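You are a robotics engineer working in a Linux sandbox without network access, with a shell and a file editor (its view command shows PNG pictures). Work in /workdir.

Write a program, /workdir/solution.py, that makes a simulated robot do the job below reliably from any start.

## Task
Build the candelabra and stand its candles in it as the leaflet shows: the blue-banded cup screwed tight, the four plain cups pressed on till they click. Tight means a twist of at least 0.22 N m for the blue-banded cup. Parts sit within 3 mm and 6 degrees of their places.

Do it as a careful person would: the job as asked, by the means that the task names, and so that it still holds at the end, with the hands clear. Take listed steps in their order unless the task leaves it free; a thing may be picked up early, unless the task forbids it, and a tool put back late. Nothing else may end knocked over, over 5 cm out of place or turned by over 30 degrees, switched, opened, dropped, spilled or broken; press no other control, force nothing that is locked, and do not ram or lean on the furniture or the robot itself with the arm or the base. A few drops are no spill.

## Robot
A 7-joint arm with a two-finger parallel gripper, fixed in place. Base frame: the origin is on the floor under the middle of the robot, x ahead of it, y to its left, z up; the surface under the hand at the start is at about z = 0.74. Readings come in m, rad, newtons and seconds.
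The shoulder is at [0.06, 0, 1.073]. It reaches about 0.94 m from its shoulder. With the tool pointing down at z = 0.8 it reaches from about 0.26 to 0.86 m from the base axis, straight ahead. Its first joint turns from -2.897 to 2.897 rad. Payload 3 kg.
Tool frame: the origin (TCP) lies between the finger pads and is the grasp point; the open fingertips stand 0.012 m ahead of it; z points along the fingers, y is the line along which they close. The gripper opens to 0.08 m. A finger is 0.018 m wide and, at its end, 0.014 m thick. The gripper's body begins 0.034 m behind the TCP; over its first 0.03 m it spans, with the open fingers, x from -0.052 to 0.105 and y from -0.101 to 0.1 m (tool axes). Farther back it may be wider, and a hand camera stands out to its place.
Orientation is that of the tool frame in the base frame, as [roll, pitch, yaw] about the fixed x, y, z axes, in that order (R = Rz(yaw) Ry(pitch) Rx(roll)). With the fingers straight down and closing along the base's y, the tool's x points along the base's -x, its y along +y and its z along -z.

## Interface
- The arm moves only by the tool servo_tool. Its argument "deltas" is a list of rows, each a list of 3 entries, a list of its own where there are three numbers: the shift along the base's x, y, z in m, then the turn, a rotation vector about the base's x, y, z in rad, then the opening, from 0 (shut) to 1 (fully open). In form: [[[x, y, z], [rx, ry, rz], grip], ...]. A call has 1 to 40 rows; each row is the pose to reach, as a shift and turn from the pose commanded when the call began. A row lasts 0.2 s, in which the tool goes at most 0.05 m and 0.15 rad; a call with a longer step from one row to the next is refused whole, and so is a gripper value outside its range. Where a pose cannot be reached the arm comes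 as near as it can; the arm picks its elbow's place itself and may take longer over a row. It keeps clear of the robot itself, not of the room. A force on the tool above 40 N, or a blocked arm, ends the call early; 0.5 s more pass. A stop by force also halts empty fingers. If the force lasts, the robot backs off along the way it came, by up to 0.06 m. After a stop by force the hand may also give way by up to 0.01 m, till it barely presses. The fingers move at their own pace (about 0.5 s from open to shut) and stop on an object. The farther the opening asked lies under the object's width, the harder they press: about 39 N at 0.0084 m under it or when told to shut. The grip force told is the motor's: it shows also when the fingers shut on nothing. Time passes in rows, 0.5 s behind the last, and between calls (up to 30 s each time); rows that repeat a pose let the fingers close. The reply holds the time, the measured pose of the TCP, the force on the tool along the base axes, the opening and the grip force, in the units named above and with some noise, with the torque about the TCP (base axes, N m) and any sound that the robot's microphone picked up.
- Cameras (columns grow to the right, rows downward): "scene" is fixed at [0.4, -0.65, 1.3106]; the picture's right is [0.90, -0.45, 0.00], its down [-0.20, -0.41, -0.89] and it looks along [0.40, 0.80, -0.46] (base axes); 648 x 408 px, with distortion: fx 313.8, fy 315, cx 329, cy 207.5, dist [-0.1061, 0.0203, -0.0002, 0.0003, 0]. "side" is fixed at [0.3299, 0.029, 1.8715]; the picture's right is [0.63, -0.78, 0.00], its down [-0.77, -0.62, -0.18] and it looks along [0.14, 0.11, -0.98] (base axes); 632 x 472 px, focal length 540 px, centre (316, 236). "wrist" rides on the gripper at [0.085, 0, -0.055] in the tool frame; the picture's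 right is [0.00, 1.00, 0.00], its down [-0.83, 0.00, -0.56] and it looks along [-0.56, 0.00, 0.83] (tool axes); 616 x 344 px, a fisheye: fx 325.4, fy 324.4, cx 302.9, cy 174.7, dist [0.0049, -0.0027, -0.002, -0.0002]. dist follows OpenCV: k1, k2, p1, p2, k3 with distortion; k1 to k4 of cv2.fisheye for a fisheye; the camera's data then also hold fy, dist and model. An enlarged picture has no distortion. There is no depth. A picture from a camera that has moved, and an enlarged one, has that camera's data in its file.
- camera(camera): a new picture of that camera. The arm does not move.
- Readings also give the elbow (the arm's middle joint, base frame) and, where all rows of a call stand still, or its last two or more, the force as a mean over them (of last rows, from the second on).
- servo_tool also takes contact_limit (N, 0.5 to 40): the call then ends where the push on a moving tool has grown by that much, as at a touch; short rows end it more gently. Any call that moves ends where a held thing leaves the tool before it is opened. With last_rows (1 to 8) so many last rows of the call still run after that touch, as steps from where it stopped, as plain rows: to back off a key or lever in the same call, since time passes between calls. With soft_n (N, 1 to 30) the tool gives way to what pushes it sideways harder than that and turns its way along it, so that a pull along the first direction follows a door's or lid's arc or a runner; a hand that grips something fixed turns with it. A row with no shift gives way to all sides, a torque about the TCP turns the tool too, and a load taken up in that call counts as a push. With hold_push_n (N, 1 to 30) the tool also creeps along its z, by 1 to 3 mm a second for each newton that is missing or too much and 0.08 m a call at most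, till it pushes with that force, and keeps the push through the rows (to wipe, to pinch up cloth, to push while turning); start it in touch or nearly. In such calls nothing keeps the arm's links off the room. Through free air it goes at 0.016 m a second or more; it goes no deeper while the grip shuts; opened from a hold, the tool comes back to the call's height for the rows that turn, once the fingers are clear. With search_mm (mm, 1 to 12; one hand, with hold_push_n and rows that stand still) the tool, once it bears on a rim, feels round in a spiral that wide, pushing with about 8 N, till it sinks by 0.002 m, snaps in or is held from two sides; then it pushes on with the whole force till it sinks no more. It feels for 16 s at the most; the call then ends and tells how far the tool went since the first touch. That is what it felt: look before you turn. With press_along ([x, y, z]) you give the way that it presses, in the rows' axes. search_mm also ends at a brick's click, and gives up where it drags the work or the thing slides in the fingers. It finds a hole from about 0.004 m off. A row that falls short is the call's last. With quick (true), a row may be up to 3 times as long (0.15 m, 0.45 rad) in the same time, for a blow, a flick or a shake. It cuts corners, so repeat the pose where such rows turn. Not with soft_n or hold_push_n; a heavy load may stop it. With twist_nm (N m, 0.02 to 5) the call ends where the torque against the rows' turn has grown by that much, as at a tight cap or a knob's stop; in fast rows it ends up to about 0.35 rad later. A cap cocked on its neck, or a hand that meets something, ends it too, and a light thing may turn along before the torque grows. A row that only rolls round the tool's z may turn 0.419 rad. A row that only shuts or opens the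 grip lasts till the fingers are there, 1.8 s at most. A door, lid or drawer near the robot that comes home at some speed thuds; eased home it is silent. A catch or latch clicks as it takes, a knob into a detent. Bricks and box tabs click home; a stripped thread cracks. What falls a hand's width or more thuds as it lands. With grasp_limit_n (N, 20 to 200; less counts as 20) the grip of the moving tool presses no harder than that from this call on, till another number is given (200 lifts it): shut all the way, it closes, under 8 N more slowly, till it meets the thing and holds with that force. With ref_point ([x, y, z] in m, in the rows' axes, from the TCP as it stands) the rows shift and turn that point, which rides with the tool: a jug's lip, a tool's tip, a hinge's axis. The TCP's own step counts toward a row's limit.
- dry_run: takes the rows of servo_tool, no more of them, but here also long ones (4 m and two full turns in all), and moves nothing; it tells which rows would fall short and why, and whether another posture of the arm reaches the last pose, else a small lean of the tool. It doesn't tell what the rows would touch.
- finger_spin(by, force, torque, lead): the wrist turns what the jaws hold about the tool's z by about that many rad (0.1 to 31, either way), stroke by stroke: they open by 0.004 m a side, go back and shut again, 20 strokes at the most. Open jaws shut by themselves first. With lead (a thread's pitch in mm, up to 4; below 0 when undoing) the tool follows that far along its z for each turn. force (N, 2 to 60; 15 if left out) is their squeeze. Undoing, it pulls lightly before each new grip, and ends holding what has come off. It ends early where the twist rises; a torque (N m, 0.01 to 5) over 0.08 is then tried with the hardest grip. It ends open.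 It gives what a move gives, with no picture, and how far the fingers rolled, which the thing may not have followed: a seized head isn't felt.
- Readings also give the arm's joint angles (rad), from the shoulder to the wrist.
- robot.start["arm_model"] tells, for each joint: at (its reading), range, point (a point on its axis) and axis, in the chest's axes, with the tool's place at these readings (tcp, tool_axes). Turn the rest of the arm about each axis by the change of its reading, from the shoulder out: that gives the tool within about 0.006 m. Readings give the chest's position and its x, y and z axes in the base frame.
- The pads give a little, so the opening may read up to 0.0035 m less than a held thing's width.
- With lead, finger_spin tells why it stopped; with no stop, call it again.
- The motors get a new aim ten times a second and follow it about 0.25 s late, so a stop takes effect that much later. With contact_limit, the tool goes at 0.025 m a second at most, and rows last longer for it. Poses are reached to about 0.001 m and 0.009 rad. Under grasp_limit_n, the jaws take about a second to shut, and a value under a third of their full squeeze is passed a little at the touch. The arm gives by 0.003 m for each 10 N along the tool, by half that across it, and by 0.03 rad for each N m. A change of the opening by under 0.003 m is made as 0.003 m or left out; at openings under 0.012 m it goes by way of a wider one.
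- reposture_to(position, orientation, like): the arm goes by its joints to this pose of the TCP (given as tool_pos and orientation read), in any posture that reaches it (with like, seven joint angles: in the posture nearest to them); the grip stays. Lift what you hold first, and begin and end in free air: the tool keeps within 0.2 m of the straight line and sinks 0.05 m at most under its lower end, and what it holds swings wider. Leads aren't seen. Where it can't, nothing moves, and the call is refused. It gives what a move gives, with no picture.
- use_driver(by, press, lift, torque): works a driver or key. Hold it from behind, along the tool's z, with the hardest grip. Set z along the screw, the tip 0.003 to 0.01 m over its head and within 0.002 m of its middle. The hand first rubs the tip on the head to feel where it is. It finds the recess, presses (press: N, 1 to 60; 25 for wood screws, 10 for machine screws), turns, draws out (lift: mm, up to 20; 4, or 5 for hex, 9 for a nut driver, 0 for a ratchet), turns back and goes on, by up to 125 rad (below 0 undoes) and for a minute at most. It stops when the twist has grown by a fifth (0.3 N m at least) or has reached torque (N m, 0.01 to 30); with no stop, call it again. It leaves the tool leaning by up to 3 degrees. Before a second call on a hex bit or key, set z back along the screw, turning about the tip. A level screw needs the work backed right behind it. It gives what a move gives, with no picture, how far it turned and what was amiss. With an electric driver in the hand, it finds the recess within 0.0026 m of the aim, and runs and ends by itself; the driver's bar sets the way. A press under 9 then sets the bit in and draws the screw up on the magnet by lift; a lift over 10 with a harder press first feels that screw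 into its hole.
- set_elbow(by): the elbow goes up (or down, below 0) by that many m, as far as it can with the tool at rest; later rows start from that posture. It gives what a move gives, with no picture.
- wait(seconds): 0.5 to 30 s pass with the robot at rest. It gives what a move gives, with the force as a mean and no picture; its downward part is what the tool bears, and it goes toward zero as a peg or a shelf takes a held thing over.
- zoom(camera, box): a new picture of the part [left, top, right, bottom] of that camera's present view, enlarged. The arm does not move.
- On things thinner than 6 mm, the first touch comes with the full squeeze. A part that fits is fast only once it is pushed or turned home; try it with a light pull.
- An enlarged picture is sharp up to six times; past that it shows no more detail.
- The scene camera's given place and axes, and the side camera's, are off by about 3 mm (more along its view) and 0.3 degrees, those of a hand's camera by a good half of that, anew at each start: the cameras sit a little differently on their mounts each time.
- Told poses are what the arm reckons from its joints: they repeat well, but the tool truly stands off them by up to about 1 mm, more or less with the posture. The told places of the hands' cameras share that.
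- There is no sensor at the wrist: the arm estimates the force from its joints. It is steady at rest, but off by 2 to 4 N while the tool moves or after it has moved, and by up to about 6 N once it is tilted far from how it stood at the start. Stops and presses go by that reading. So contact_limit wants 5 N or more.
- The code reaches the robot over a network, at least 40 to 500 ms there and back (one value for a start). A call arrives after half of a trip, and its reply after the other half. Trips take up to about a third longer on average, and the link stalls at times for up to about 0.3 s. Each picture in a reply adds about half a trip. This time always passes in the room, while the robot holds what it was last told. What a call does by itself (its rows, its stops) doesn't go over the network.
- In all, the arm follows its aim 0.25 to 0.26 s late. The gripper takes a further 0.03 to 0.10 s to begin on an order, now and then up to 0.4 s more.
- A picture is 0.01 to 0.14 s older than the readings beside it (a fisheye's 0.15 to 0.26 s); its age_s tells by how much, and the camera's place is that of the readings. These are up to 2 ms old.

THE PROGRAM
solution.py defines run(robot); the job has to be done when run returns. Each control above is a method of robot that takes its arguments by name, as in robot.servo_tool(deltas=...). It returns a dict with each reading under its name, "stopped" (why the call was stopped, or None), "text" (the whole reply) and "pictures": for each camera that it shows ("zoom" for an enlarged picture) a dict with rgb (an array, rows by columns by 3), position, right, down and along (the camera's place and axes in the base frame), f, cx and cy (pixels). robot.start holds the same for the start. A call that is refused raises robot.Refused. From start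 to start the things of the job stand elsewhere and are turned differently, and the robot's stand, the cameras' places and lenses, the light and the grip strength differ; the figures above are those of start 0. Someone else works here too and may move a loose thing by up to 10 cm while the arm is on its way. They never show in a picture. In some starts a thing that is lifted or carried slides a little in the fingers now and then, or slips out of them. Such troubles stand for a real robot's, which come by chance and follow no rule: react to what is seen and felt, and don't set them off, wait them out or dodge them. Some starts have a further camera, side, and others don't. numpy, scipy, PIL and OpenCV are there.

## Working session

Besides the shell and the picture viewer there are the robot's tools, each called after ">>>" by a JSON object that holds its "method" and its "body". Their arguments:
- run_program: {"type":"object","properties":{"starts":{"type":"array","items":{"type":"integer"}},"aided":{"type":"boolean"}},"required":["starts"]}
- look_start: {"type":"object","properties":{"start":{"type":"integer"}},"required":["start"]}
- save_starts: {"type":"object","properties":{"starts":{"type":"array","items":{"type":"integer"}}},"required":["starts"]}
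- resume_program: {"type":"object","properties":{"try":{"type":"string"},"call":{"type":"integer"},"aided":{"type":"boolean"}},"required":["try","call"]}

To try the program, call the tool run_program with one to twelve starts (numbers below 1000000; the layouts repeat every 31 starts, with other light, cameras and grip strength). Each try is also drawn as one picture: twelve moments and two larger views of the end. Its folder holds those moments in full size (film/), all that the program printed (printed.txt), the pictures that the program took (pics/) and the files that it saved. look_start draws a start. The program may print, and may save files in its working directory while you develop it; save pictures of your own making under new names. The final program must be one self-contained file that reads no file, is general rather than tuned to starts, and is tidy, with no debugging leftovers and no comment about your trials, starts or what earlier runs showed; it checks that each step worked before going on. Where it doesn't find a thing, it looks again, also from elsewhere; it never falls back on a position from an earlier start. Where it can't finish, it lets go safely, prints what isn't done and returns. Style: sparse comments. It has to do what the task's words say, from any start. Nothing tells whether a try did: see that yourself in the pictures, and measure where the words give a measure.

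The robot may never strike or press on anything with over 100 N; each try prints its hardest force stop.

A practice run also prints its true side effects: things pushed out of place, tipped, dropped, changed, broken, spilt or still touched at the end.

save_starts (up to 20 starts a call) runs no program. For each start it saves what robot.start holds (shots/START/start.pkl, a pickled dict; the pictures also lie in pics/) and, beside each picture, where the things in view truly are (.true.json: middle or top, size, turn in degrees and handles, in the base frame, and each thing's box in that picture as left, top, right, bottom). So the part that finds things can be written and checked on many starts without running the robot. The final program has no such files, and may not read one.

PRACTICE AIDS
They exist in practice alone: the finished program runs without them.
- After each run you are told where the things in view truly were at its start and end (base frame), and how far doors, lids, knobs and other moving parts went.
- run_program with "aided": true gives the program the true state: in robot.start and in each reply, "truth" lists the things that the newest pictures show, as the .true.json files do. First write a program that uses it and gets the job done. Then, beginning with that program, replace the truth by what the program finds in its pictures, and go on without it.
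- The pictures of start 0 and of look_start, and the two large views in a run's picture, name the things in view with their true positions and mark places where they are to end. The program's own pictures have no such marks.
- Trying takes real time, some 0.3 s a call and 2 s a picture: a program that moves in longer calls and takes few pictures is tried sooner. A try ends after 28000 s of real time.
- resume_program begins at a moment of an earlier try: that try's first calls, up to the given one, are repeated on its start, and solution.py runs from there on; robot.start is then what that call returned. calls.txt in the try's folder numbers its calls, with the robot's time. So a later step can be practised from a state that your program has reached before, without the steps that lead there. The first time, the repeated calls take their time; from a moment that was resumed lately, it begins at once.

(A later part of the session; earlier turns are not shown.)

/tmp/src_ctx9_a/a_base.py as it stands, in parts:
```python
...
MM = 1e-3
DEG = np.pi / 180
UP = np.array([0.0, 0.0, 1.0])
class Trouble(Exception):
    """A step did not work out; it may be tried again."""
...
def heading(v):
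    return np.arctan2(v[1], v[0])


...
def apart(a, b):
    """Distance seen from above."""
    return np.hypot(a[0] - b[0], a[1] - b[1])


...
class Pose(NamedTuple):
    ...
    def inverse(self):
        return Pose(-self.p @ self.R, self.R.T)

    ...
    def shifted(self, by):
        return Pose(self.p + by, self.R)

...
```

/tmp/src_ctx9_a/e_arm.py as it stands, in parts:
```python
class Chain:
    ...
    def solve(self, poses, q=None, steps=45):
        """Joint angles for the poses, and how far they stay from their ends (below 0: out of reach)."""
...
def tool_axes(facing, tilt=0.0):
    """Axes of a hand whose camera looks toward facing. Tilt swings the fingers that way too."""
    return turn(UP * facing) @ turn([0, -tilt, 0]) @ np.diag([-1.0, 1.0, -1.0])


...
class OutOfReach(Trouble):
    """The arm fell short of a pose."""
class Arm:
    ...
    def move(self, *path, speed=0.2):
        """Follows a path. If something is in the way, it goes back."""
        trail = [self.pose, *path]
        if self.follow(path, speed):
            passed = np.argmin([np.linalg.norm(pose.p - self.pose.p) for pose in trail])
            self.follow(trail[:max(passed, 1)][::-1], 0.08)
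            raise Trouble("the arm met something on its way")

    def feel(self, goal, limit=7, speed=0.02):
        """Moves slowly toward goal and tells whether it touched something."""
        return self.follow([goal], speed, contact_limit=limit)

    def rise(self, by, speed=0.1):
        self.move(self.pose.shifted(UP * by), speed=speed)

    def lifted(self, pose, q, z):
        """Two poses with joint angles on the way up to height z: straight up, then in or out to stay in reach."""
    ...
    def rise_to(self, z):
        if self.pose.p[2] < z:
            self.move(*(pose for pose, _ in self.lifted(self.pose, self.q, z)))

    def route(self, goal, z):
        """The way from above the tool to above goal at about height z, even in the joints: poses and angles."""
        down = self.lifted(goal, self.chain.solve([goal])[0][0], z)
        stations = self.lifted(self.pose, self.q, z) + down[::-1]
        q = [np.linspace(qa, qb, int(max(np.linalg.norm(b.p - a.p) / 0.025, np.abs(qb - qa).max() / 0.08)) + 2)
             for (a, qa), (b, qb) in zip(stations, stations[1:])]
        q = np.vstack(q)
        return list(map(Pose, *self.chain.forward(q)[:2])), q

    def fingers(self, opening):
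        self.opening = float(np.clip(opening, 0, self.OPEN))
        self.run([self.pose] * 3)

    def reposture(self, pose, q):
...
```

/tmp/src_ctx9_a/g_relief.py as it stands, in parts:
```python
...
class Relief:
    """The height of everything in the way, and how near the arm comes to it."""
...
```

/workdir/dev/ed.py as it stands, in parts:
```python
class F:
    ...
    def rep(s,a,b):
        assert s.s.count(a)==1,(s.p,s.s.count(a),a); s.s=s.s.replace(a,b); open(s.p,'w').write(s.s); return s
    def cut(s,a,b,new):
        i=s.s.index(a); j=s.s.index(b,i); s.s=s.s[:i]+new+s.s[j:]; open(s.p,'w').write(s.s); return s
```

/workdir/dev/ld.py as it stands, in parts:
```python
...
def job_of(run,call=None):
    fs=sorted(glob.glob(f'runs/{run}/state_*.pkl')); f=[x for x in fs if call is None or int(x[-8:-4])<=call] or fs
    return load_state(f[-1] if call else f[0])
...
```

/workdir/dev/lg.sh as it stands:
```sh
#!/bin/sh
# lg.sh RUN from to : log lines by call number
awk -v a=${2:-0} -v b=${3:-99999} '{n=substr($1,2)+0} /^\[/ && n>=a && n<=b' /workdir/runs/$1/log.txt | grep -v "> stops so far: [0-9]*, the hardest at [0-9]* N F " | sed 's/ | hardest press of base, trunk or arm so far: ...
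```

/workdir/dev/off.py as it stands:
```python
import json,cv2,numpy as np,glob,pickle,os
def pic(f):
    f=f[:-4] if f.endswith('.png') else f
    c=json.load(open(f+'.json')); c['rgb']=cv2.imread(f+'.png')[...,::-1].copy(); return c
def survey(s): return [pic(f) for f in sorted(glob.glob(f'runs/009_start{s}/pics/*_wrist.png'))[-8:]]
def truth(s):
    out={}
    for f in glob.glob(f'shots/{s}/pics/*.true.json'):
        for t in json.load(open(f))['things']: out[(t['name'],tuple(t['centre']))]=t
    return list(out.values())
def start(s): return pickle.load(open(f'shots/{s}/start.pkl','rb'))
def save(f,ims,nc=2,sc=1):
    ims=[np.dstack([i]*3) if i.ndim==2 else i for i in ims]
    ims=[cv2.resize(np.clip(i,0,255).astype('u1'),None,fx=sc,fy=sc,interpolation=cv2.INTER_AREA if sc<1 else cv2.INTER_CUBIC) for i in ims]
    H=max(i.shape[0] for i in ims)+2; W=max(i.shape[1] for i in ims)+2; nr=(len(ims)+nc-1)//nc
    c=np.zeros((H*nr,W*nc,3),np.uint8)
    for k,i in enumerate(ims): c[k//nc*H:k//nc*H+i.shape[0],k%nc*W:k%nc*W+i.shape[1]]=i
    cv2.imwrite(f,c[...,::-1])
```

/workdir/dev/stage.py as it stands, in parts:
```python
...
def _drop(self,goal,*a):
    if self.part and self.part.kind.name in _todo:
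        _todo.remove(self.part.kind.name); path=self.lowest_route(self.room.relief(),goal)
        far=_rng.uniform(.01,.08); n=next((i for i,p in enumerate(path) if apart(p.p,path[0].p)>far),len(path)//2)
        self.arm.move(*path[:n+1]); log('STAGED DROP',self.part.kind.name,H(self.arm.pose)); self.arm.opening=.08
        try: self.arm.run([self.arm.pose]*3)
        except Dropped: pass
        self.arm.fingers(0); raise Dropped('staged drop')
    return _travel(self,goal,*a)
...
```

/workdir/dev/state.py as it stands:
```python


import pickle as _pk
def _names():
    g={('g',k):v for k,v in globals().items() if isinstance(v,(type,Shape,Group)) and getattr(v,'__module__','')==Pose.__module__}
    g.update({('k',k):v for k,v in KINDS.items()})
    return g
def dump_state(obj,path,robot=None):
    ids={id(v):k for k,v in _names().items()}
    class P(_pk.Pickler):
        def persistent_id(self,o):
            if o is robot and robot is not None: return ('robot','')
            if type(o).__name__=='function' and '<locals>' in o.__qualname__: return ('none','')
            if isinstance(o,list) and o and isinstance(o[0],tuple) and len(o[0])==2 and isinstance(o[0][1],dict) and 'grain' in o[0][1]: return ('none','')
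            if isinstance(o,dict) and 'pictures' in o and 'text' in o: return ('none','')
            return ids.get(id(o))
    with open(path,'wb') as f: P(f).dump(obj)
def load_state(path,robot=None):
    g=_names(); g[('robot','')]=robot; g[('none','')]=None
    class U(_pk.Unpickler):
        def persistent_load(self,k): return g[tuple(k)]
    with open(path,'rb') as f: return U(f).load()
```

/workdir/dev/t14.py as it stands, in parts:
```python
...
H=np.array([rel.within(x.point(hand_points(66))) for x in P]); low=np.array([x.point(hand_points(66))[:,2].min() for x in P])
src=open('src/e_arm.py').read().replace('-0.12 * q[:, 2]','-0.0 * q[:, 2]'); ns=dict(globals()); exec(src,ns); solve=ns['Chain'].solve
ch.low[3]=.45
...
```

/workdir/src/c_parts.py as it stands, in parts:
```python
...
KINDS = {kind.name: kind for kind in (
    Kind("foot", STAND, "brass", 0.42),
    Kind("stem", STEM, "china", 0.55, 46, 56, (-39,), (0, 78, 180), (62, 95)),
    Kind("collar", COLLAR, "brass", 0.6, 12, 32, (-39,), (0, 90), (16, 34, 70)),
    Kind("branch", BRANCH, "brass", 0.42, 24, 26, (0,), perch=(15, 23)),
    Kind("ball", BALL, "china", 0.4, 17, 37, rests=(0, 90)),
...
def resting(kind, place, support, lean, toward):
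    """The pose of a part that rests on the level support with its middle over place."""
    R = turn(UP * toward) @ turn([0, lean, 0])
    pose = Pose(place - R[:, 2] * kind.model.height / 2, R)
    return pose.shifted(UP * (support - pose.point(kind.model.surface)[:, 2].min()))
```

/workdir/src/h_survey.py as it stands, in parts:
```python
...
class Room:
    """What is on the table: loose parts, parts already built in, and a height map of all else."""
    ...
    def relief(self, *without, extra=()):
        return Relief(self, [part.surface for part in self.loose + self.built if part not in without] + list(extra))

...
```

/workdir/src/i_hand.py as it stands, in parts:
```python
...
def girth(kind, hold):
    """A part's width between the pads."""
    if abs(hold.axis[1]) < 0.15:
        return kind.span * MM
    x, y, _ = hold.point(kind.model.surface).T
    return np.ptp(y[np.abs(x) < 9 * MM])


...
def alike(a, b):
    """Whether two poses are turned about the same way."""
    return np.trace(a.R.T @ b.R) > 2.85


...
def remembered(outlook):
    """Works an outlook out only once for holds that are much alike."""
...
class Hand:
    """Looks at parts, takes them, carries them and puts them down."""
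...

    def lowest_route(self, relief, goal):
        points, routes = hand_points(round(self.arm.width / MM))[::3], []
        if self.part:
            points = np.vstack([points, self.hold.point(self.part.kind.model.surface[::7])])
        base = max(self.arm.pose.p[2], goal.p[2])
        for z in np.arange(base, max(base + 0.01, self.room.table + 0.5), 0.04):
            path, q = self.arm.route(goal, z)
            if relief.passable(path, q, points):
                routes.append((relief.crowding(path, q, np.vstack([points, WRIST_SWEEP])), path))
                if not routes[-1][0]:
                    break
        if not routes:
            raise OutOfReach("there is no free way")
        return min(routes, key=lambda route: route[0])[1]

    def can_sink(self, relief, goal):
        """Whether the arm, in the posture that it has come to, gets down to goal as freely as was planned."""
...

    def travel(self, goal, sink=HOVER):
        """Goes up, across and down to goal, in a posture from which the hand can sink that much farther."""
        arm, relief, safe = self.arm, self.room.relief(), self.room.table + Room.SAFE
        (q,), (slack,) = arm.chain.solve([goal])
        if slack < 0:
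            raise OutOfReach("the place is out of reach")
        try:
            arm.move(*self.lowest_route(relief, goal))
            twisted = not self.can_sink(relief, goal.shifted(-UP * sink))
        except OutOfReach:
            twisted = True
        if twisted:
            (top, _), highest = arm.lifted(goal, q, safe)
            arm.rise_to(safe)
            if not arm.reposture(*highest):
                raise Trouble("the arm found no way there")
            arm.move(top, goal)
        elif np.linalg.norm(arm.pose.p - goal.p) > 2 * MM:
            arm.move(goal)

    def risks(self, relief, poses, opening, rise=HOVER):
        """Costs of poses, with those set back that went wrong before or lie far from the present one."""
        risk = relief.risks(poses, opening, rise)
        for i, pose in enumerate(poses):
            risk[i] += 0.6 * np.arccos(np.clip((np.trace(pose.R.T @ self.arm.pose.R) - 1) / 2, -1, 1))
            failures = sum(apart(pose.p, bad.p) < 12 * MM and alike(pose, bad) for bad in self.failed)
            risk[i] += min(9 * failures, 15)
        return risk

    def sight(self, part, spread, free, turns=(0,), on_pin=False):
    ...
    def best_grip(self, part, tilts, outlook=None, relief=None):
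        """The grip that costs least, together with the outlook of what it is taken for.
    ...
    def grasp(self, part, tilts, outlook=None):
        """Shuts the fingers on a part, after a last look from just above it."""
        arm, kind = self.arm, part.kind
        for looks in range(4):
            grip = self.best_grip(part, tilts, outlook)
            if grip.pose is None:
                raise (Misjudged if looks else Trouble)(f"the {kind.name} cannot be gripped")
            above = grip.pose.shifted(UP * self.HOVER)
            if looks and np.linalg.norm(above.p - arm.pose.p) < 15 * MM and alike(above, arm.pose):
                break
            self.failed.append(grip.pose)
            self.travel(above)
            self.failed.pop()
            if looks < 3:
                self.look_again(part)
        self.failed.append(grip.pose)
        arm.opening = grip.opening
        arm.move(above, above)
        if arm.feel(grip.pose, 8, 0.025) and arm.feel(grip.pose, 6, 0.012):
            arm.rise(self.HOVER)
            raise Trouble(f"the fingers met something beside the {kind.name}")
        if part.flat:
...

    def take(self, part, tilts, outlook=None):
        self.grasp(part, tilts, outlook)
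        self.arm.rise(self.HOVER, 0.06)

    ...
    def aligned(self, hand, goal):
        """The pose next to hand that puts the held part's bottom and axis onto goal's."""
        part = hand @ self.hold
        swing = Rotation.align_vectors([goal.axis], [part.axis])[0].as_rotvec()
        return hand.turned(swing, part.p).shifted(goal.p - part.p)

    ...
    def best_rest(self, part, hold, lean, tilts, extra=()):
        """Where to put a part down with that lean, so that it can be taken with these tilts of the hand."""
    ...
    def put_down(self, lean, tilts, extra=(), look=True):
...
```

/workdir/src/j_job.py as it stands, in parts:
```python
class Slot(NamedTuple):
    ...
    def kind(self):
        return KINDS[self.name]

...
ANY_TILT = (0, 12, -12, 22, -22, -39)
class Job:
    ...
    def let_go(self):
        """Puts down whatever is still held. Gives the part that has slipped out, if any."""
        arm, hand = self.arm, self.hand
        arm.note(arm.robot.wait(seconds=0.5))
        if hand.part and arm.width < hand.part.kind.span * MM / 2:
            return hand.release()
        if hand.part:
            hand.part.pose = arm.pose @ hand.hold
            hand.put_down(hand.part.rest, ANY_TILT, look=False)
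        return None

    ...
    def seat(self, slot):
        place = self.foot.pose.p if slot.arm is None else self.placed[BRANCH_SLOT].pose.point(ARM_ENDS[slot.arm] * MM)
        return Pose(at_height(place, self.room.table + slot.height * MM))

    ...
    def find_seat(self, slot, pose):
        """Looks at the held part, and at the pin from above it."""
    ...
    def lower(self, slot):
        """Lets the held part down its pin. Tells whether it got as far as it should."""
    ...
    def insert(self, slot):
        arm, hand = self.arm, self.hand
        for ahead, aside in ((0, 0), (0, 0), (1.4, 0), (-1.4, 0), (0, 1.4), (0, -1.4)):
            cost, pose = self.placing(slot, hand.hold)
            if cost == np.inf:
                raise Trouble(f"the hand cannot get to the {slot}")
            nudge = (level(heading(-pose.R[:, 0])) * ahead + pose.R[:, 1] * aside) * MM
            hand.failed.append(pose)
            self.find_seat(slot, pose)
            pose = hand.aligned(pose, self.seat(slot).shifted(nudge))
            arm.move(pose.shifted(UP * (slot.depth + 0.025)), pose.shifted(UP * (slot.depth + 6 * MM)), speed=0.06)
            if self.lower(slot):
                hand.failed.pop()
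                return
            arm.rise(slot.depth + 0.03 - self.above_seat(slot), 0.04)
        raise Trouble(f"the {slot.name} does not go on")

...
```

>>> {"method": "run_program", "body": {"starts": [1,4,8,13], "aided": true}}

```text
start 1: the program ran to its end; ended at 1980 s after 831 calls; force stops 0; side effects: none; picture: runs/041_start1/film.png
truly, at the start (base frame, m): candelabra foot middle [0.454, 0.297, 0.834], turned -133.0 degrees; china stem middle [0.796, -0.032, 0.775], turned -27.0 degrees; brass collar middle [0.354, 0.209, 0.747], turned 113.0 degrees; four-armed branch middle [0.644, 0.055, 0.765], turned 1.0 degrees; china ball middle [0.42, 0.178, 0.756], turned -80.0 degrees; drip pan middle [0.149, 0.438, 0.765], turned -44.0 degrees; blue taper candle middle [0.723, 0.26, 0.796], turned -39.0 degrees; drip pan middle [0.212, 0.377, 0.765], turned -44.0 degrees; blue taper candle middle [0.764, 0.226, 0.796], turned -39.0 degrees; drip pan middle [0.275, 0.317, 0.765], turned -44.0 degrees; blue taper candle middle [0.805, 0.192, 0.796], turned -39.0 degrees; drip pan middle [0.234, 0.464, 0.765], turned -44.0 degrees; blue taper candle middle [0.641, 0.327, 0.796], turned -39.0 degrees; drip pan middle [0.298, 0.403, 0.765], turned -44.0 degrees; cream taper candle middle [0.682, 0.293, 0.796], turned -39.0 degrees; plain brass cup middle [0.311, 0.599, 0.754], turned -143.0 degrees
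truly, at the end (base frame, m): candelabra foot middle [0.454, 0.297, 0.834], turned -133.0 degrees; china stem middle [0.455, 0.298, 0.803], turned 27.0 degrees; brass collar middle [0.455, 0.298, 0.845], turned 119.0 degrees; four-armed branch middle [0.454, 0.298, 0.861], turned -9.0 degrees; china ball middle [0.455, 0.297, 0.898], turned -105.0 degrees; drip pan middle [0.455, 0.298, 0.919], turned -37.0 degrees; blue taper candle middle [0.468, 0.385, 0.943], turned -41.0 degrees; drip pan middle [0.368, 0.311, 0.877], turned -44.0 degrees; blue taper candle middle [0.542, 0.285, 0.943], turned -38.0 degrees; drip pan middle [0.441, 0.211, 0.877], turned -14.0 degrees; blue taper candle middle [0.441, 0.211, 0.943], turned 32.0 degrees; drip pan middle [0.542, 0.285, 0.877], turned -13.0 degrees; blue taper candle middle [0.368, 0.311, 0.943], turned -39.0 degrees; drip pan middle [0.468, 0.385, 0.877], turned -1.0 degrees; cream taper candle middle [0.454, 0.297, 0.985], turned -32.0 degrees; plain brass cup middle [0.367, 0.311, 0.895], turned -136.0 degrees

start 4: the program ran to its end; ended at 498 s after 216 calls; force stops 0; side effects: cand pan2 is still touched; picture: runs/041_start4/film.png
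truly, at the start (base frame, m): candelabra foot middle [0.577, 0.355, 0.834], turned -47.0 degrees; china stem middle [0.722, -0.09, 0.775], turned -51.0 degrees; brass collar middle [0.425, 0.313, 0.747], turned -119.0 degrees; four-armed branch middle [0.664, 0.085, 0.765], turned 144.0 degrees; china ball middle [0.494, 0.237, 0.756], turned -179.0 degrees; drip pan middle [0.211, 0.511, 0.765], turned -45.0 degrees; blue taper candle middle [0.796, 0.21, 0.796], turned -49.0 degrees; drip pan middle [0.272, 0.449, 0.765], turned -45.0 degrees; blue taper candle middle [0.83, 0.17, 0.796], turned -49.0 degrees; drip pan middle [0.334, 0.387, 0.765], turned -45.0 degrees; blue taper candle middle [0.865, 0.13, 0.796], turned -49.0 degrees; drip pan middle [0.296, 0.535, 0.765], turned -45.0 degrees; blue taper candle middle [0.726, 0.29, 0.796], turned -49.0 degrees; drip pan middle [0.359, 0.473, 0.765], turned -45.0 degrees; cream taper candle middle [0.761, 0.25, 0.796], turned -49.0 degrees; plain brass cup middle [0.19, 0.438, 0.754], turned 8.0 degrees
truly, at the end (base frame, m): candelabra foot middle [0.577, 0.355, 0.834], turned -47.0 degrees; china stem middle [0.722, -0.09, 0.775], turned -51.0 degrees; brass collar middle [0.394, 0.272, 0.755], turned 170.0 degrees; four-armed branch middle [0.664, 0.085, 0.765], turned 144.0 degrees; china ball middle [0.494, 0.237, 0.756], turned -179.0 degrees; drip pan middle [0.211, 0.511, 0.765], turned -45.0 degrees; blue taper candle middle [0.796, 0.21, 0.796], turned -49.0 degrees; drip pan middle [0.272, 0.449, 0.765], turned -45.0 degrees; blue taper candle middle [0.83, 0.17, 0.796], turned -49.0 degrees; drip pan middle [0.513, 0.15, 0.827], turned -176.0 degrees; blue taper candle middle [0.865, 0.13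, 0.796], turned -49.0 degrees; drip pan middle [0.296, 0.535, 0.765], turned -45.0 degrees; blue taper candle middle [0.726, 0.29, 0.796], turned -49.0 degrees; drip pan middle [0.359, 0.473, 0.765], turned -45.0 degrees; cream taper candle middle [0.761, 0.25, 0.796], turned -49.0 degrees; plain brass cup middle [0.19, 0.438, 0.754], turned 8.0 degrees
STOP 216 Trouble('there is no free place for the pan') ['    ~~~~~~~~~~~~~^^^^^^^^^^^^^^^^^^^^^^^^^^^^^^^^^^^^^^', '  File "solution.py", line 1495, in put_down', '    raise Trouble(f"there is no free place for the {self.part.kind.name}")']

start 8: the program ran to its end; ended at 2261 s after 997 calls; force stops 0; side effects: none; picture: runs/041_start8/film.png
truly, at the start (base frame, m): candelabra foot middle [0.511, 0.325, 0.834], turned -59.0 degrees; china stem middle [0.691, -0.036, 0.775], turned -141.0 degrees; brass collar middle [0.6, 0.391, 0.747], turned -44.0 degrees; four-armed branch middle [0.586, 0.111, 0.765], turned 129.0 degrees; china ball middle [0.372, 0.24, 0.756], turned 142.0 degrees; drip pan middle [0.14, 0.511, 0.765], turned -45.0 degrees; blue taper candle middle [0.765, 0.225, 0.796], turned -47.0 degrees; drip pan middle [0.201, 0.449, 0.765], turned -45.0 degrees; blue taper candle middle [0.801, 0.186, 0.796], turned -47.0 degrees; drip pan middle [0.263, 0.388, 0.765], turned -45.0 degrees; blue taper candle middle [0.837, 0.147, 0.796], turned -47.0 degrees; drip pan middle [0.225, 0.535, 0.765], turned -45.0 degrees; blue taper candle middle [0.693, 0.303, 0.796], turned -47.0 degrees; drip pan middle [0.288, 0.473, 0.765], turned -45.0 degrees; cream taper candle middle [0.729, 0.264, 0.796], turned -47.0 degrees; plain brass cup middle [0.114, 0.439, 0.754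], turned -140.0 degrees
truly, at the end (base frame, m): candelabra foot middle [0.51, 0.325, 0.834], turned -59.0 degrees; china stem middle [0.51, 0.326, 0.803], turned -136.0 degrees; brass collar middle [0.51, 0.326, 0.845], turned -85.0 degrees; four-armed branch middle [0.51, 0.325, 0.861], turned 170.0 degrees; china ball middle [0.51, 0.326, 0.898], turned -136.0 degrees; drip pan middle [0.51, 0.325, 0.919], turned -40.0 degrees; blue taper candle middle [0.765, 0.225, 0.796], turned -47.0 degrees; drip pan middle [0.496, 0.238, 0.877], turned -17.0 degrees; blue taper candle middle [0.801, 0.186, 0.796], turned -47.0 degrees; drip pan middle [0.597, 0.31, 0.877], turned -60.0 degrees; blue taper candle middle [0.837, 0.147, 0.796], turned -47.0 degrees; drip pan middle [0.526, 0.412, 0.877], turned -94.0 degrees; blue taper candle middle [0.693, 0.303, 0.796], turned -47.0 degrees; drip pan middle [0.424, 0.341, 0.877], turned -77.0 degrees; cream taper candle middle [0.714, 0.063, 0.751], turned -72.0 degrees; plain brass cup middle [0.556, 0.092, 0.754], turned -130.0 degrees
[606] Trouble: the place is out of reach
[714] Trouble: the place is out of reach
[819] Trouble: the place is out of reach
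[909] Trouble: the place is out of reach
[997] Trouble: the place is out of reach
STOP 997 Trouble('too many attempts') ['           ~^^^^^^^^^^^^^', '  File "solution.py", line 1591, in persist', '    raise Trouble("too many attempts")']

start 13: the program ran to its end; ended at 2236 s after 866 calls; force stops 0; side effects: none; picture: runs/041_start13/film.png
truly, at the start (base frame, m): candelabra foot middle [0.542, 0.439, 0.834], turned 85.0 degrees; china stem middle [0.743, 0.051, 0.775], turned -50.0 degrees; brass collar middle [0.359, 0.323, 0.747], turned 121.0 degrees; four-armed branch middle [0.612, 0.159, 0.765], turned 0.0 degrees; china ball middle [0.416, 0.238, 0.756], turned -144.0 degrees; drip pan middle [0.118, 0.54, 0.765], turned -27.0 degrees; blue taper candle middle [0.77, 0.281, 0.796], turned -34.0 degrees; drip pan middle [0.196, 0.5, 0.765], turned -27.0 degrees; blue taper candle middle [0.814, 0.251, 0.796], turned -34.0 degrees; drip pan middle [0.273, 0.46, 0.765], turned -27.0 degrees; blue taper candle middle [0.858, 0.221, 0.796], turned -34.0 degrees; drip pan middle [0.192, 0.589, 0.765], turned -27.0 degrees; blue taper candle middle [0.682, 0.34, 0.796], turned -34.0 degrees; drip pan middle [0.271, 0.549, 0.765], turned -27.0 degrees; cream taper candle middle [0.726, 0.311, 0.796], turned -34.0 degrees; plain brass cup middle [0.44, 0.639, 0.754], turned 144.0 degrees
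truly, at the end (base frame, m): candelabra foot middle [0.542, 0.439, 0.834], turned 85.0 degrees; china stem middle [0.543, 0.439, 0.803], turned -23.0 degrees; brass collar middle [0.542, 0.439, 0.845], turned 117.0 degrees; four-armed branch middle [0.542, 0.439, 0.861], turned -3.0 degrees; china ball middle [0.542, 0.439, 0.898], turned -140.0 degrees; drip pan middle [0.63, 0.435, 0.877], turned -65.0 degrees; blue taper candle middle [0.537, 0.351, 0.943], turned -47.0 degrees; drip pan middle [0.542, 0.439, 0.919], turned -31.0 degrees; blue taper candle middle [0.547, 0.527, 0.943], turned -32.0 degrees; drip pan middle [0.537, 0.351, 0.877], turned -68.0 degrees; blue taper candle middle [0.454, 0.444, 0.943], turned -31.0 degrees; drip pan middle [0.547, 0.527, 0.877], turned -11.0 degrees; blue taper candle middle [0.63, 0.434, 0.943], turned -27.0 degrees; drip pan middle [0.454, 0.443, 0.877], turned -39.0 degrees; cream taper candle middle [0.542, 0.439, 0.985], turned -37.0 degrees; plain brass cup middle [0.63, 0.434, 0.895], turned -146.0 degrees
```

```bash
cd /workdir && for s in 1 4 8 13; do echo "== $s"; W=150 dev/lg.sh 041_start$s | grep -E "LAY|LAID|NO WAY|PRINT|find_again|SET_ASIDE|PINCH" | head -16; done; echo; W=190 dev/lg.sh 041_start8 585 606;  W=190 dev/lg.sh 041_start8 700 720
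```

```text
== 1
[200 t405] LAY stem 78
[221 t453] find_again True (737.5 -6.6 20.2) lean 76.5@-81
[221 t453] LAID stem (737.5 -6.6 20.2) lean 76.5@-81
[221 t453] LAY blue candle 30
[242 t498] find_again True (444.5 683.3 14.0) lean 89.8@-159
[242 t498] LAID blue candle (444.5 683.3 14.0) lean 89.8@-159
[242 t498] SET_ASIDE ball (420.5 177.4 2.0) lean 0.0@0
[258 t539] SET_ASIDE plain cup (568.0 368.6 15.0) lean 87.8@-177
[272 t574] SET_ASIDE plain cup (528.7 500.2 14.6) lean 87.2@-39
[272 t574] PINCH
[292 t628] find_again True (786.3 97.2 16.3) lean 86.7@-20
[501 t1214] SET_ASIDE plain cup (323.0 704.8 14.8) lean 87.5@-180
[550 t1331] SET_ASIDE plain cup (786.3 97.2 16.3) lean 86.7@-20
[604 t1458] SET_ASIDE plain cup (322.6 584.7 14.6) lean 87.2@127
[658 t1588] SET_ASIDE plain cup (176.5 619.8 14.9) lean 87.7@-114
[658 t1588] PINCH
== 4
[182 t404] LAY collar 90
[203 t459] find_again True (395.9 263.4 22.5) lean 89.1@79
[203 t459] LAID collar (395.9 263.4 22.5) lean 89.1@79
[203 t459] LAY pan 104
[215 t495] LAY FAILED Trouble('the pan does not show in the fingers as it should')
== 8
[197 t408] LAY ball 90
[215 t456] find_again True (506.7 618.8 18.5) lean 88.4@-159
[215 t456] LAID ball (506.7 618.8 18.5) lean 88.4@-159
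[215 t456] LAY cream candle 30
[236 t506] find_again True (760.8 78.8 13.3) lean 90.0@-162
[236 t506] LAID cream candle (760.8 78.8 13.3) lean 90.0@-162
[255 t558] SET_ASIDE collar (600.3 392.2 0.7) lean 0.5@-118
[503 t1278] SET_ASIDE plain cup (360.8 624.4 14.5) lean 87.6@59
[592 t1512] SET_ASIDE plain cup (125.7 425.2 14.3) lean 87.3@130
[606 t1549] PRINT Trouble: the place is out of reach
[714 t1757] PRINT Trouble: the place is out of reach
[819 t1947] PRINT Trouble: the place is out of reach
[909 t2110] PRINT Trouble: the place is out of reach
[997 t2261] PRINT Trouble: the place is out of reach
== 13
[155 t350] LAY FAILED ValueError('min() iterable argument is empty')
[251 t529] LAY pan 104
[275 t598] find_again True (510.8 277.6 13.2) lean 178.4@162
[275 t598] LAID pan (510.8 277.6 13.2) lean 178.4@162
[275 t598] LAY blue candle 30
[296 t649] find_again True (786.8 162.4 7.2) lean 86.7@-80
[296 t649] LAID blue candle (786.8 162.4 7.2) lean 86.7@-80
[510 t1313] find_again True (592.1 152.7 2.4) lean 0.2@-79
[528 t1355] SET_ASIDE plain cup (428.3 623.9 14.2) lean 87.6@54
[580 t1496] SET_ASIDE plain cup (75.7 591.9 15.3) lean 89.0@90
[580 t1496] PINCH
[600 t1566] find_again True (636.0 147.0 15.8) lean 86.9@137
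[640 t1664] SET_ASIDE plain cup (381.3 322.0 14.2) lean 87.6@43
[692 t1798] SET_ASIDE plain cup (142.1 671.2 20.3) lean 87.2@22
[692 t1798] PINCH
[718 t1877] find_again True (603.7 148.9 14.4) lean 84.8@22

[585 t1499]   <servo_tool>  F [-1.8 -2.2 14.2] z163.6 w28.9 
[586 t1501]   <servo_tool>  F [-2.1 -0.6 18.5] z163.4 w28.9 
[587 t1504]   <servo_tool> heard: snap F [-4.4 -3.2 18.6] z162.8 w28.9 
[588 t1506]   <servo_tool>  F [ 1.4 -0.4  1.7] z162.8 w28.9 
[588 t1506] RELEASE (495.7 238.8 162.8) f38 t0 part (496.0 238.9 136.1) lean 0.0@-167 w28.9 q [ 0.1  0.1  0.4  2.4 -0.1  0.6 -0.1]
[592 t1512] sight plain cup 0.94 (495.4 238.6 137.2) lean 0.4@-99 [ 0.2 -0.1  0.4]
[592 t1512] == done go_on plain cup on arm 3 real 970 cpu 270
[592 t1512] SET_ASIDE plain cup (125.7 425.2 14.3) lean 87.3@130
[595 t1521] sight plain cup 0.96 (126.0 425.3 13.1) lean 87.7@130 [ 0.3  0.1 -1.2]
[598 t1529] shut w29.6
[598 t1529] GRASP plain cup (110.8 443.4 22.5) f130 t-0 w29.6 22N q [ 0.9  0.5  0.4  2.5 -0.8  0.3 -0.2]
[602 t1541] review 0.97 d [ 0.2 -0.3 -0.7] turn [ 0.  -0.3 -0.4] w29.6
[604 t1546] RELEASE (552.1 95.4 23.4) f139 t-0 part (570.6 79.9 14.1) lean 87.4@140 w29.6 q [ 0.1  0.5  0.1  2.4 -0.1  0.3 -2.2]
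[606 t1549] PRINT Trouble: the place is out of reach
[606 t1549] RECOVER (1,) w39.8 (551.8 95.4 78.0) f139 t-0
[711 t1746] SURVEY table 0.7406 {'plain cup': 1, 'cream candle': 1, 'blue candle': 4} cpu 319
[714 t1757] sight branch 0.89 (509.7 326.0 111.7) lean 0.1@-46 [-0.1  0.6 -0.4]
[714 t1757] follow_arms -0.5
[714 t1757] PRINT Trouble: the place is out of reach
[714 t1757] RECOVER (2,) w80.0 (534.7 281.2 347.3) f120 t-9
[719 t1768] follow_foot 0.42551804 [0. 0. 0.]
```

```bash
cd /workdir && cat > dev/t5.py <<'E'
exec(open('dev/ld.py').read())
job=job_of('041_start8',592); hand=job.hand; room=job.room; ch=job.arm.chain
for p in room.loose: p.kind=KINDS[p.kind.name]
cup=next(p for p in room.loose if p.kind.name=='plain cup')
cup.pose=resting(cup.kind,np.array([.556,.092,0]),room.table,87.5*DEG,140*DEG)
job.arm.pose=Pose(np.array([.5518,.0954,.818]),tool_axes(139*DEG))
out=remembered(lambda hold: hand.best_rest(cup,hold,0,cup.kind.tilts)[0])
g=hand.best_grip(cup,Hand.TURNING,out); print(g.cost,g.pose.p,heading(-g.pose.R[:,0])/DEG,np.arcsin(-g.pose.R[2,0])/DEG)
q,s=ch.solve([g.pose]); print(q,s); print(ch.solve([g.pose.shifted(UP*.055)],q,16)); print(ch.solve([g.pose.shifted(UP*.055)]))
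print(ch.low,ch.high)
for t in (30,20,10):
    g=hand.best_grip(cup,(t,),out); print(t,g.cost)
E
python dev/t5.py; W=200 dev/lg.sh 041_start13 470 512 | grep -v "^\[[0-9]* t[0-9]*\] \(shut\|seat\|lower\)"
```

```text
3.3779703041148927 [0.55 0.1  0.76] -40.000000000000014 29.99999999999999
[[ 1.12  0.76 -0.83  2.46 -0.43 -0.11  1.65]] [0.43]
(array([[ 1.22,  0.59, -0.94,  2.52, -0.47,  0.  ,  1.6 ]]), array([0.38]))
(array([[ 0.7 ,  0.4 , -0.51,  2.41, -1.28,  0.24,  2.08]]), array([-1.]))
[-2.   -1.73 -2.86  0.56 -2.86 -0.58 -3.65] [2.   1.73 2.86 2.9  2.86 3.12 2.08]
30 3.3779703041148927
20 27.282748944476943
10 45.23045178174667
[472 t1217] GRASP pan (270.0 548.6 31.1) f45 t0 w52.0 33N q [ 0.9  0.6  0.3  2.  -0.3  0.5  0.6]
[476 t1225] review 0.96 d [-0.4  0.  -0.5] turn [-0.6  0.6 -0. ] w52.0
[481 t1237] RELEASE (453.9 442.9 142.8) f33 t0 part (454.3 443.2 131.8) lean 0.7@-60 w52.0 q [ 0.7  0.4  0.2  2.1 -0.1  0.7  0.4]
[485 t1244] sight pan 0.99 (454.3 442.7 131.9) lean 0.1@1 [ 0.5 -0.4 -0.3]
[485 t1244] == done go_on pan on arm 3 real 778 cpu 235
[488 t1256] sight pan 0.77 (509.4 276.0 12.0) lean 178.3@-168 [-1.3 -1.6 -1.2]
[491 t1267]   <servo_tool> stopped in row 8: touch F [ 0.6 -0.7  3.2] z15.1 w66.0 
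[492 t1268] GRASP pan (509.3 277.5 15.0) f75 t30 w54.4 33N q [ 0.4  0.6  0.2  2.2  1.7  0.2 -2.4]
[496 t1280] review 0.57 d [-0.6 -0.6  2.5] turn [ 1.   0.5 -0.6] w54.4
[498 t1286] RELEASE (610.6 159.2 32.6) f166 t-65 part (615.4 157.7 33.2) lean 84.1@-20 w54.4 q [ 0.4  0.6  0.1  2.2 -2.2  1.  -0.3]
[510 t1313] find_again True (592.1 152.7 2.4) lean 0.2@-79
```

```bash
cd /workdir && cp -r src /tmp/src_ctx10_a && cat > /tmp/e2.py <<'E'
exec(open('dev/ed.py').read())
f=F('src/e_arm.py')
f.rep('''    def route(self, goal, z):
        """The way from above the tool to above goal at about height z, even in the joints: poses and angles."""
        down = self.lifted(goal, self.chain.solve([goal])[0][0], z)
        stations = self.lifted(self.pose, self.q, z) + down[::-1]
''','''    def route(self, goal, posture, z):
        """The way from above the tool to above goal at about height z, even in the joints: poses and angles."""
        stations = self.lifted(self.pose, self.q, z) + self.lifted(goal, posture, z)[::-1]
''')
f=F('src/i_hand.py')
f.rep('def lowest_route(self, relief, goal):','def lowest_route(self, relief, goal, posture):')
f.rep('self.arm.route(goal, z)','self.arm.route(goal, posture, z)')
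f.rep('''        (q,), (slack,) = arm.chain.solve([goal])
        if slack < 0:
            raise OutOfReach("the place is out of reach")
        try:
            arm.move(*self.lowest_route(relief, goal))
            twisted = not self.can_sink(relief, goal.shifted(-UP * sink))
''','''        below = goal.shifted(-UP * sink)
        self.failed.append(goal)
        (q,), (slack,) = arm.chain.solve([goal])
        if slack < 0.03:
            (q,), (slack,) = arm.chain.solve([goal], arm.chain.solve([below])[0], 16)
        if slack < 0:
            raise OutOfReach("the place is out of reach")
        try:
            arm.move(*self.lowest_route(relief, goal, q))
            twisted = not self.can_sink(relief, below)
''')
f.rep('''            arm.move(goal)

''','''            arm.move(goal)
        self.failed.pop()

''')
f.rep('''        risk = relief.risks(poses, opening, rise)
        for i, pose in enumerate(poses):
            risk[i] += 0.6 * np.arccos(np.clip((np.trace(pose.R.T @ self.arm.pose.R) - 1) / 2, -1, 1))
            failures = sum(apart(pose.p, bad.p) < 12 * MM and alike(pose, bad) for bad in self.failed)
            risk[i] += min(9 * failures, 15)
        return risk
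''','''        risk = relief.risks(poses, opening, rise)
        ceiling = np.where(risk < Relief.BLOCKED, Relief.BLOCKED - 1, np.inf)
        for i, pose in enumerate(poses):
            risk[i] += 0.6 * np.arccos(np.clip((np.trace(pose.R.T @ self.arm.pose.R) - 1) / 2, -1, 1))
            risk[i] += 9 * sum(apart(pose.p, bad.p) < 12 * MM and alike(pose, bad) for bad in self.failed)
        return np.minimum(risk, ceiling)
''')
f.rep('''            self.failed.append(grip.pose)
            self.travel(above)
            self.failed.pop()
''','''            self.travel(above)
''')
f=F('src/j_job.py')
f.rep('''        if hand.part:
            hand.part.pose = arm.pose @ hand.hold
            hand.put_down(hand.part.rest, ANY_TILT, look=False)
''','''        if hand.part:
            costs = {lean: hand.best_rest(hand.part, hand.hold, lean, ANY_TILT)[0] for lean in hand.part.kind.rests}
            hand.put_down(min(costs, key=lambda lean: costs[lean] + lean / 4), ANY_TILT, look=False)
''')
E
python /tmp/e2.py; sed -i 's/path=self.lowest_route(self.room.relief(),goal)/path=self.lowest_route(self.room.relief(),goal,self.arm.chain.solve([goal])[0][0])/' dev/stage.py; grep -n "\.route(\|lowest_route" src/*.py dev/dbg.py; cat src/a_base.py | head -30; ls runs/041_start8/state* | tail -3; W=200 dev/lg.sh 041_start1 290 335 | grep -E "GRASP|RELEASE|sight|review|<"
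```

```text
src/i_hand.py:117:    def lowest_route(self, relief, goal, posture):
src/i_hand.py:123:            path, q = self.arm.route(goal, posture, z)
src/i_hand.py:152:            arm.move(*self.lowest_route(relief, goal, q))
"""Builds the candelabra and stands its candles in it, guided by the wrist camera."""
from contextlib import suppress
from functools import cache, cached_property
from itertools import product
from typing import NamedTuple

import cv2
import numpy as np
from scipy import ndimage
from scipy.spatial.transform import Rotation, Slerp

MM = 1e-3
DEG = np.pi / 180
UP = np.array([0.0, 0.0, 1.0])


class Trouble(Exception):
    """A step did not work out; it may be tried again."""


def unit(v):
    v = np.asarray(v, float)
    return v / (np.linalg.norm(v, axis=-1, keepdims=True) + 1e-12)


def turn(vector):
    return Rotation.from_rotvec(vector).as_matrix()


def turn_between(old, new):
runs/041_start8/state_0503.pkl
runs/041_start8/state_0556.pkl
runs/041_start8/state_0592.pkl
[295 t638] sight stem 0.87 (737.4 -5.8 17.3) lean 77.4@-81 [-0.2  0.8 -2.9]
[298 t645] GRASP stem (745.1 -51.5 30.4) f99 t30 w49.1 32N q [-0.3  1.   0.1  1.4  0.4  1.  -2.2]
[301 t652] review 0.96 d [ 0.4 -0.2  0.6] turn [ 0.2 -0.1  0.2] w49.1
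[303 t657] RELEASE (741.6 -37.7 48.6) f140 t-47 part (743.9 -39.6 0.5) lean 0.0@-101 w49.1 q [ 0.8  1.1 -0.9  1.9 -1.  -0.1 -1.1]
[308 t665] sight stem 0.91 (744.1 -39.3 0.6) lean 0.3@-50 [ 0.1  0.3 -0.3]
[311 t672] GRASP stem (742.9 -37.7 49.1) f135 t-39 w50.7 31N q [ 0.5  0.9 -0.6  1.9 -0.8  0.1 -1.4]
[314 t680] review 0.94 d [ 0.1 -0.2  0.9] turn [0.1 0.1 0.1] w50.7
[319 t696] RELEASE (452.7 299.6 101.7) f135 t-39 part (454.5 297.9 52.8) lean 0.7@-131 w50.7 q [ 1.   0.3 -0.2  2.3 -1.   0.8 -0.7]
[324 t705] sight stem 0.69 (453.6 298.5 28.3) lean 0.7@-30 [-0.4  0.9 -0.7]
[327 t717] sight collar 0.96 (354.3 208.8 0.2) lean 0.4@-160 [-0.7 -1.6 -0.9]
[330 t724] GRASP collar (354.6 207.3 20.6) f-60 t-39 w30.8 31N q [ 0.7  0.4 -0.3  2.6  1.3  0.8  0.2]
[333 t730] review 0.99 d [-0.4 -0.2  0.2] turn [0.2 0.2 0.2] w30.8
```

```bash
cd /workdir && cat > /tmp/e3.py <<'E'
exec(open('dev/ed.py').read())
F('src/a_base.py').rep('from contextlib import suppress','from contextlib import contextmanager, suppress')
f=F('src/i_hand.py')
f.rep('''    def lowest_route(self''','''    @contextmanager
    def trying(self, pose):
        """Keeps a pose in mind if anything but a slip goes wrong at it."""
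        try:
            yield
        except Dropped:
            raise
        except Exception:
            self.failed.append(pose)
            raise

    def lowest_route(self''')
f.cut('''    def travel(self, goal''','''    def risks(self''','''    def travel(self, goal, sink=HOVER):
        """Goes up, across and down to goal, in a posture from which the hand can sink that much farther."""
        arm, relief, safe = self.arm, self.room.relief(), self.room.table + Room.SAFE
        below = goal.shifted(-UP * sink)
        (q,), (slack,) = arm.chain.solve([goal])
        if slack < 0.03:
            (q,), (slack,) = arm.chain.solve([goal], arm.chain.solve([below])[0], 16)
        with self.trying(goal):
            if slack < 0:
                raise OutOfReach("the place is out of reach")
            with suppress(OutOfReach):
                arm.move(*self.lowest_route(relief, goal, q))
                if self.can_sink(relief, below):
                    if np.linalg.norm(arm.pose.p - goal.p) > 2 * MM:
                        arm.move(goal)
                    return
            (top, _), highest = arm.lifted(goal, q, safe)
            arm.rise_to(safe)
            if not arm.reposture(*highest):
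                raise Trouble("the arm found no way there")
            arm.move(top, goal)

''')
f.cut('''        self.failed.append(grip.pose)
        arm.opening = grip.opening''','''    def take(self''','''        with self.trying(grip.pose):
            hold = self.close_on(part, grip, bool(tilts))
        self.room.loose.remove(part)
        self.part, self.hold = part, hold

    def close_on(self, part, grip, square):
        """Sinks round a part and shuts the fingers. Gives the part's pose in the tool's frame."""
        arm, kind, above = self.arm, part.kind, grip.pose.shifted(UP * self.HOVER)
        arm.opening = grip.opening
        arm.move(above, above)
        if arm.feel(grip.pose, 8, 0.025) and arm.feel(grip.pose, 6, 0.012):
            arm.rise(self.HOVER)
            raise Trouble(f"the fingers met something beside the {kind.name}")
        if part.flat:
            arm.feel(grip.pose.shifted(-UP * 9 * MM), 6, 0.005)
        hold = arm.pose.inverse() @ part.pose if part.flat else grip.hold
        arm.fingers(0)
        if not (kind.span - (7 if square else 14)) * MM < arm.width < girth(kind, hold) + (3 if square else 8) * MM:
            arm.fingers(grip.opening)
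            arm.rise(self.HOVER)
            raise Trouble(f"the fingers missed the {kind.name}")
        return hold

''')
f.rep('''        arm, kind = self.arm, part.kind
        for looks in range(4):''','''        for looks in range(4):''')
f.rep('''(f"the {kind.name} cannot be gripped")
            above = grip.pose.shifted(UP * self.HOVER)
            if looks and np.linalg.norm(above.p - arm.pose.p) < 15 * MM and alike(above, arm.pose):''','''(f"the {part.kind.name} cannot be gripped")
            above = grip.pose.shifted(UP * self.HOVER)
            if looks and np.linalg.norm(above.p - self.arm.pose.p) < 15 * MM and alike(above, self.arm.pose):''')
f=F('src/j_job.py')
f.rep('''            hand.failed.append(pose)
            self.find_seat(slot, pose)
            pose = hand.aligned(pose, self.seat(slot).shifted(nudge))
            arm.move(pose.shifted(UP * (slot.depth + 0.025)), pose.shifted(UP * (slot.depth + 6 * MM)), speed=0.06)
            if self.lower(slot):
                hand.failed.pop()
                return
''','''            with hand.trying(pose):
                self.find_seat(slot, pose)
                pose = hand.aligned(pose, self.seat(slot).shifted(nudge))
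                arm.move(*(pose.shifted(UP * (slot.depth + gap * MM)) for gap in (25, 6)), speed=0.06)
                if self.lower(slot):
                    return
            hand.failed.append(pose)
''')
E
python /tmp/e3.py; sed -n 108,175p src/i_hand.py; ./build.sh d /workdir/runs/041_start8/state_0592.pkl
```

```text
    PAD = 3 * MM
    HOVER = 55 * MM
    TURNING = (30, 20, 10)

    def __init__(self, arm, camera, room):
        self.arm, self.camera, self.room = arm, camera, room
        self.part = self.hold = None
        self.failed = []

    @contextmanager
    def trying(self, pose):
        """Keeps a pose in mind if anything but a slip goes wrong at it."""
        try:
            yield
        except Dropped:
            raise
        except Exception:
            self.failed.append(pose)
            raise

    def lowest_route(self, relief, goal, posture):
        points, routes = hand_points(round(self.arm.width / MM))[::3], []
        if self.part:
            points = np.vstack([points, self.hold.point(self.part.kind.model.surface[::7])])
        base = max(self.arm.pose.p[2], goal.p[2])
        for z in np.arange(base, max(base + 0.01, self.room.table + 0.5), 0.04):
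            path, q = self.arm.route(goal, posture, z)
            if relief.passable(path, q, points):
                routes.append((relief.crowding(path, q, np.vstack([points, WRIST_SWEEP])), path))
                if not routes[-1][0]:
                    break
        if not routes:
            raise OutOfReach("there is no free way")
        return min(routes, key=lambda route: route[0])[1]

    def can_sink(self, relief, goal):
        """Whether the arm, in the posture that it has come to, gets down to goal as freely as was planned."""
        arm = self.arm
        way = [Pose(p, goal.R) for p in np.linspace(goal.p, arm.pose.p, 6)]
        (q, slack), planned = arm.chain.solve(way, arm.q, 7), arm.chain.solve(way)[0]
        if slack.min() < 0.02 or abs(q[0, 2] - planned[0, 2]) > (1.3 if self.part else 0.7):
            return False
        return (relief.arm_within(q).sum(1) <= 1.5 * relief.arm_within(planned).sum(1))[:4].all()

    def travel(self, goal, sink=HOVER):
        """Goes up, across and down to goal, in a posture from which the hand can sink that much farther."""
        arm, relief, safe = self.arm, self.room.relief(), self.room.table + Room.SAFE
        below = goal.shifted(-UP * sink)
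        (q,), (slack,) = arm.chain.solve([goal])
        if slack < 0.03:
            (q,), (slack,) = arm.chain.solve([goal], arm.chain.solve([below])[0], 16)
        with self.trying(goal):
            if slack < 0:
                raise OutOfReach("the place is out of reach")
            with suppress(OutOfReach):
                arm.move(*self.lowest_route(relief, goal, q))
                if self.can_sink(relief, below):
                    if np.linalg.norm(arm.pose.p - goal.p) > 2 * MM:
                        arm.move(goal)
                    return
            (top, _), highest = arm.lifted(goal, q, safe)
            arm.rise_to(safe)
            if not arm.reposture(*highest):
                raise Trouble("the arm found no way there")
            arm.move(top, goal)

    def risks(self, relief, poses, opening, rise=HOVER):
        """Costs of poses, with those set back that went wrong before or lie far from the present one."""
```

>>> {"method": "resume_program", "body": {"try": "041_start8", "call": 592, "aided": true}}

```text
start 8: the program ran to its end; ended at 1908 s after 166 calls; force stops 0; side effects: none; picture: runs/042_start8/film.png
truly, at the start (base frame, m): candelabra foot middle [0.511, 0.325, 0.834], turned -59.0 degrees; china stem middle [0.691, -0.036, 0.775], turned -141.0 degrees; brass collar middle [0.6, 0.391, 0.747], turned -44.0 degrees; four-armed branch middle [0.586, 0.111, 0.765], turned 129.0 degrees; china ball middle [0.372, 0.24, 0.756], turned 142.0 degrees; drip pan middle [0.14, 0.511, 0.765], turned -45.0 degrees; blue taper candle middle [0.765, 0.225, 0.796], turned -47.0 degrees; drip pan middle [0.201, 0.449, 0.765], turned -45.0 degrees; blue taper candle middle [0.801, 0.186, 0.796],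 turned -47.0 degrees; drip pan middle [0.263, 0.388, 0.765], turned -45.0 degrees; blue taper candle middle [0.837, 0.147, 0.796], turned -47.0 degrees; drip pan middle [0.225, 0.535, 0.765], turned -45.0 degrees; blue taper candle middle [0.693, 0.303, 0.796], turned -47.0 degrees; drip pan middle [0.288, 0.473, 0.765], turned -45.0 degrees; cream taper candle middle [0.729, 0.264, 0.796], turned -47.0 degrees; plain brass cup middle [0.114, 0.439, 0.754], turned -140.0 degrees
truly, at the end (base frame, m): candelabra foot middle [0.51, 0.325, 0.834], turned -59.0 degrees; china stem middle [0.51, 0.326, 0.803], turned -136.0 degrees; brass collar middle [0.51, 0.326, 0.845], turned -85.0 degrees; four-armed branch middle [0.511, 0.325, 0.861], turned 170.0 degrees; china ball middle [0.51, 0.326, 0.898], turned -135.0 degrees; drip pan middle [0.51, 0.325, 0.919], turned -39.0 degrees; blue taper candle middle [0.424, 0.34, 0.943], turned -50.0 degrees; drip pan middle [0.497, 0.238, 0.877], turned -17.0 degrees; blue taper candle middle [0.525, 0.412, 0.943], turned -51.0 degrees; drip pan middle [0.597, 0.311, 0.877], turned -60.0 degrees; blue taper candle middle [0.598, 0.311, 0.943], turned -47.0 degrees; drip pan middle [0.525, 0.412, 0.877], turned -94.0 degrees; blue taper candle middle [0.496, 0.238, 0.943], turned -49.0 degrees; drip pan middle [0.424, 0.34, 0.877], turned -77.0 degrees; cream taper candle middle [0.51, 0.326, 0.985], turned -154.0 degrees; plain brass cup middle [0.597, 0.311, 0.895], turned -153.0 degrees
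```

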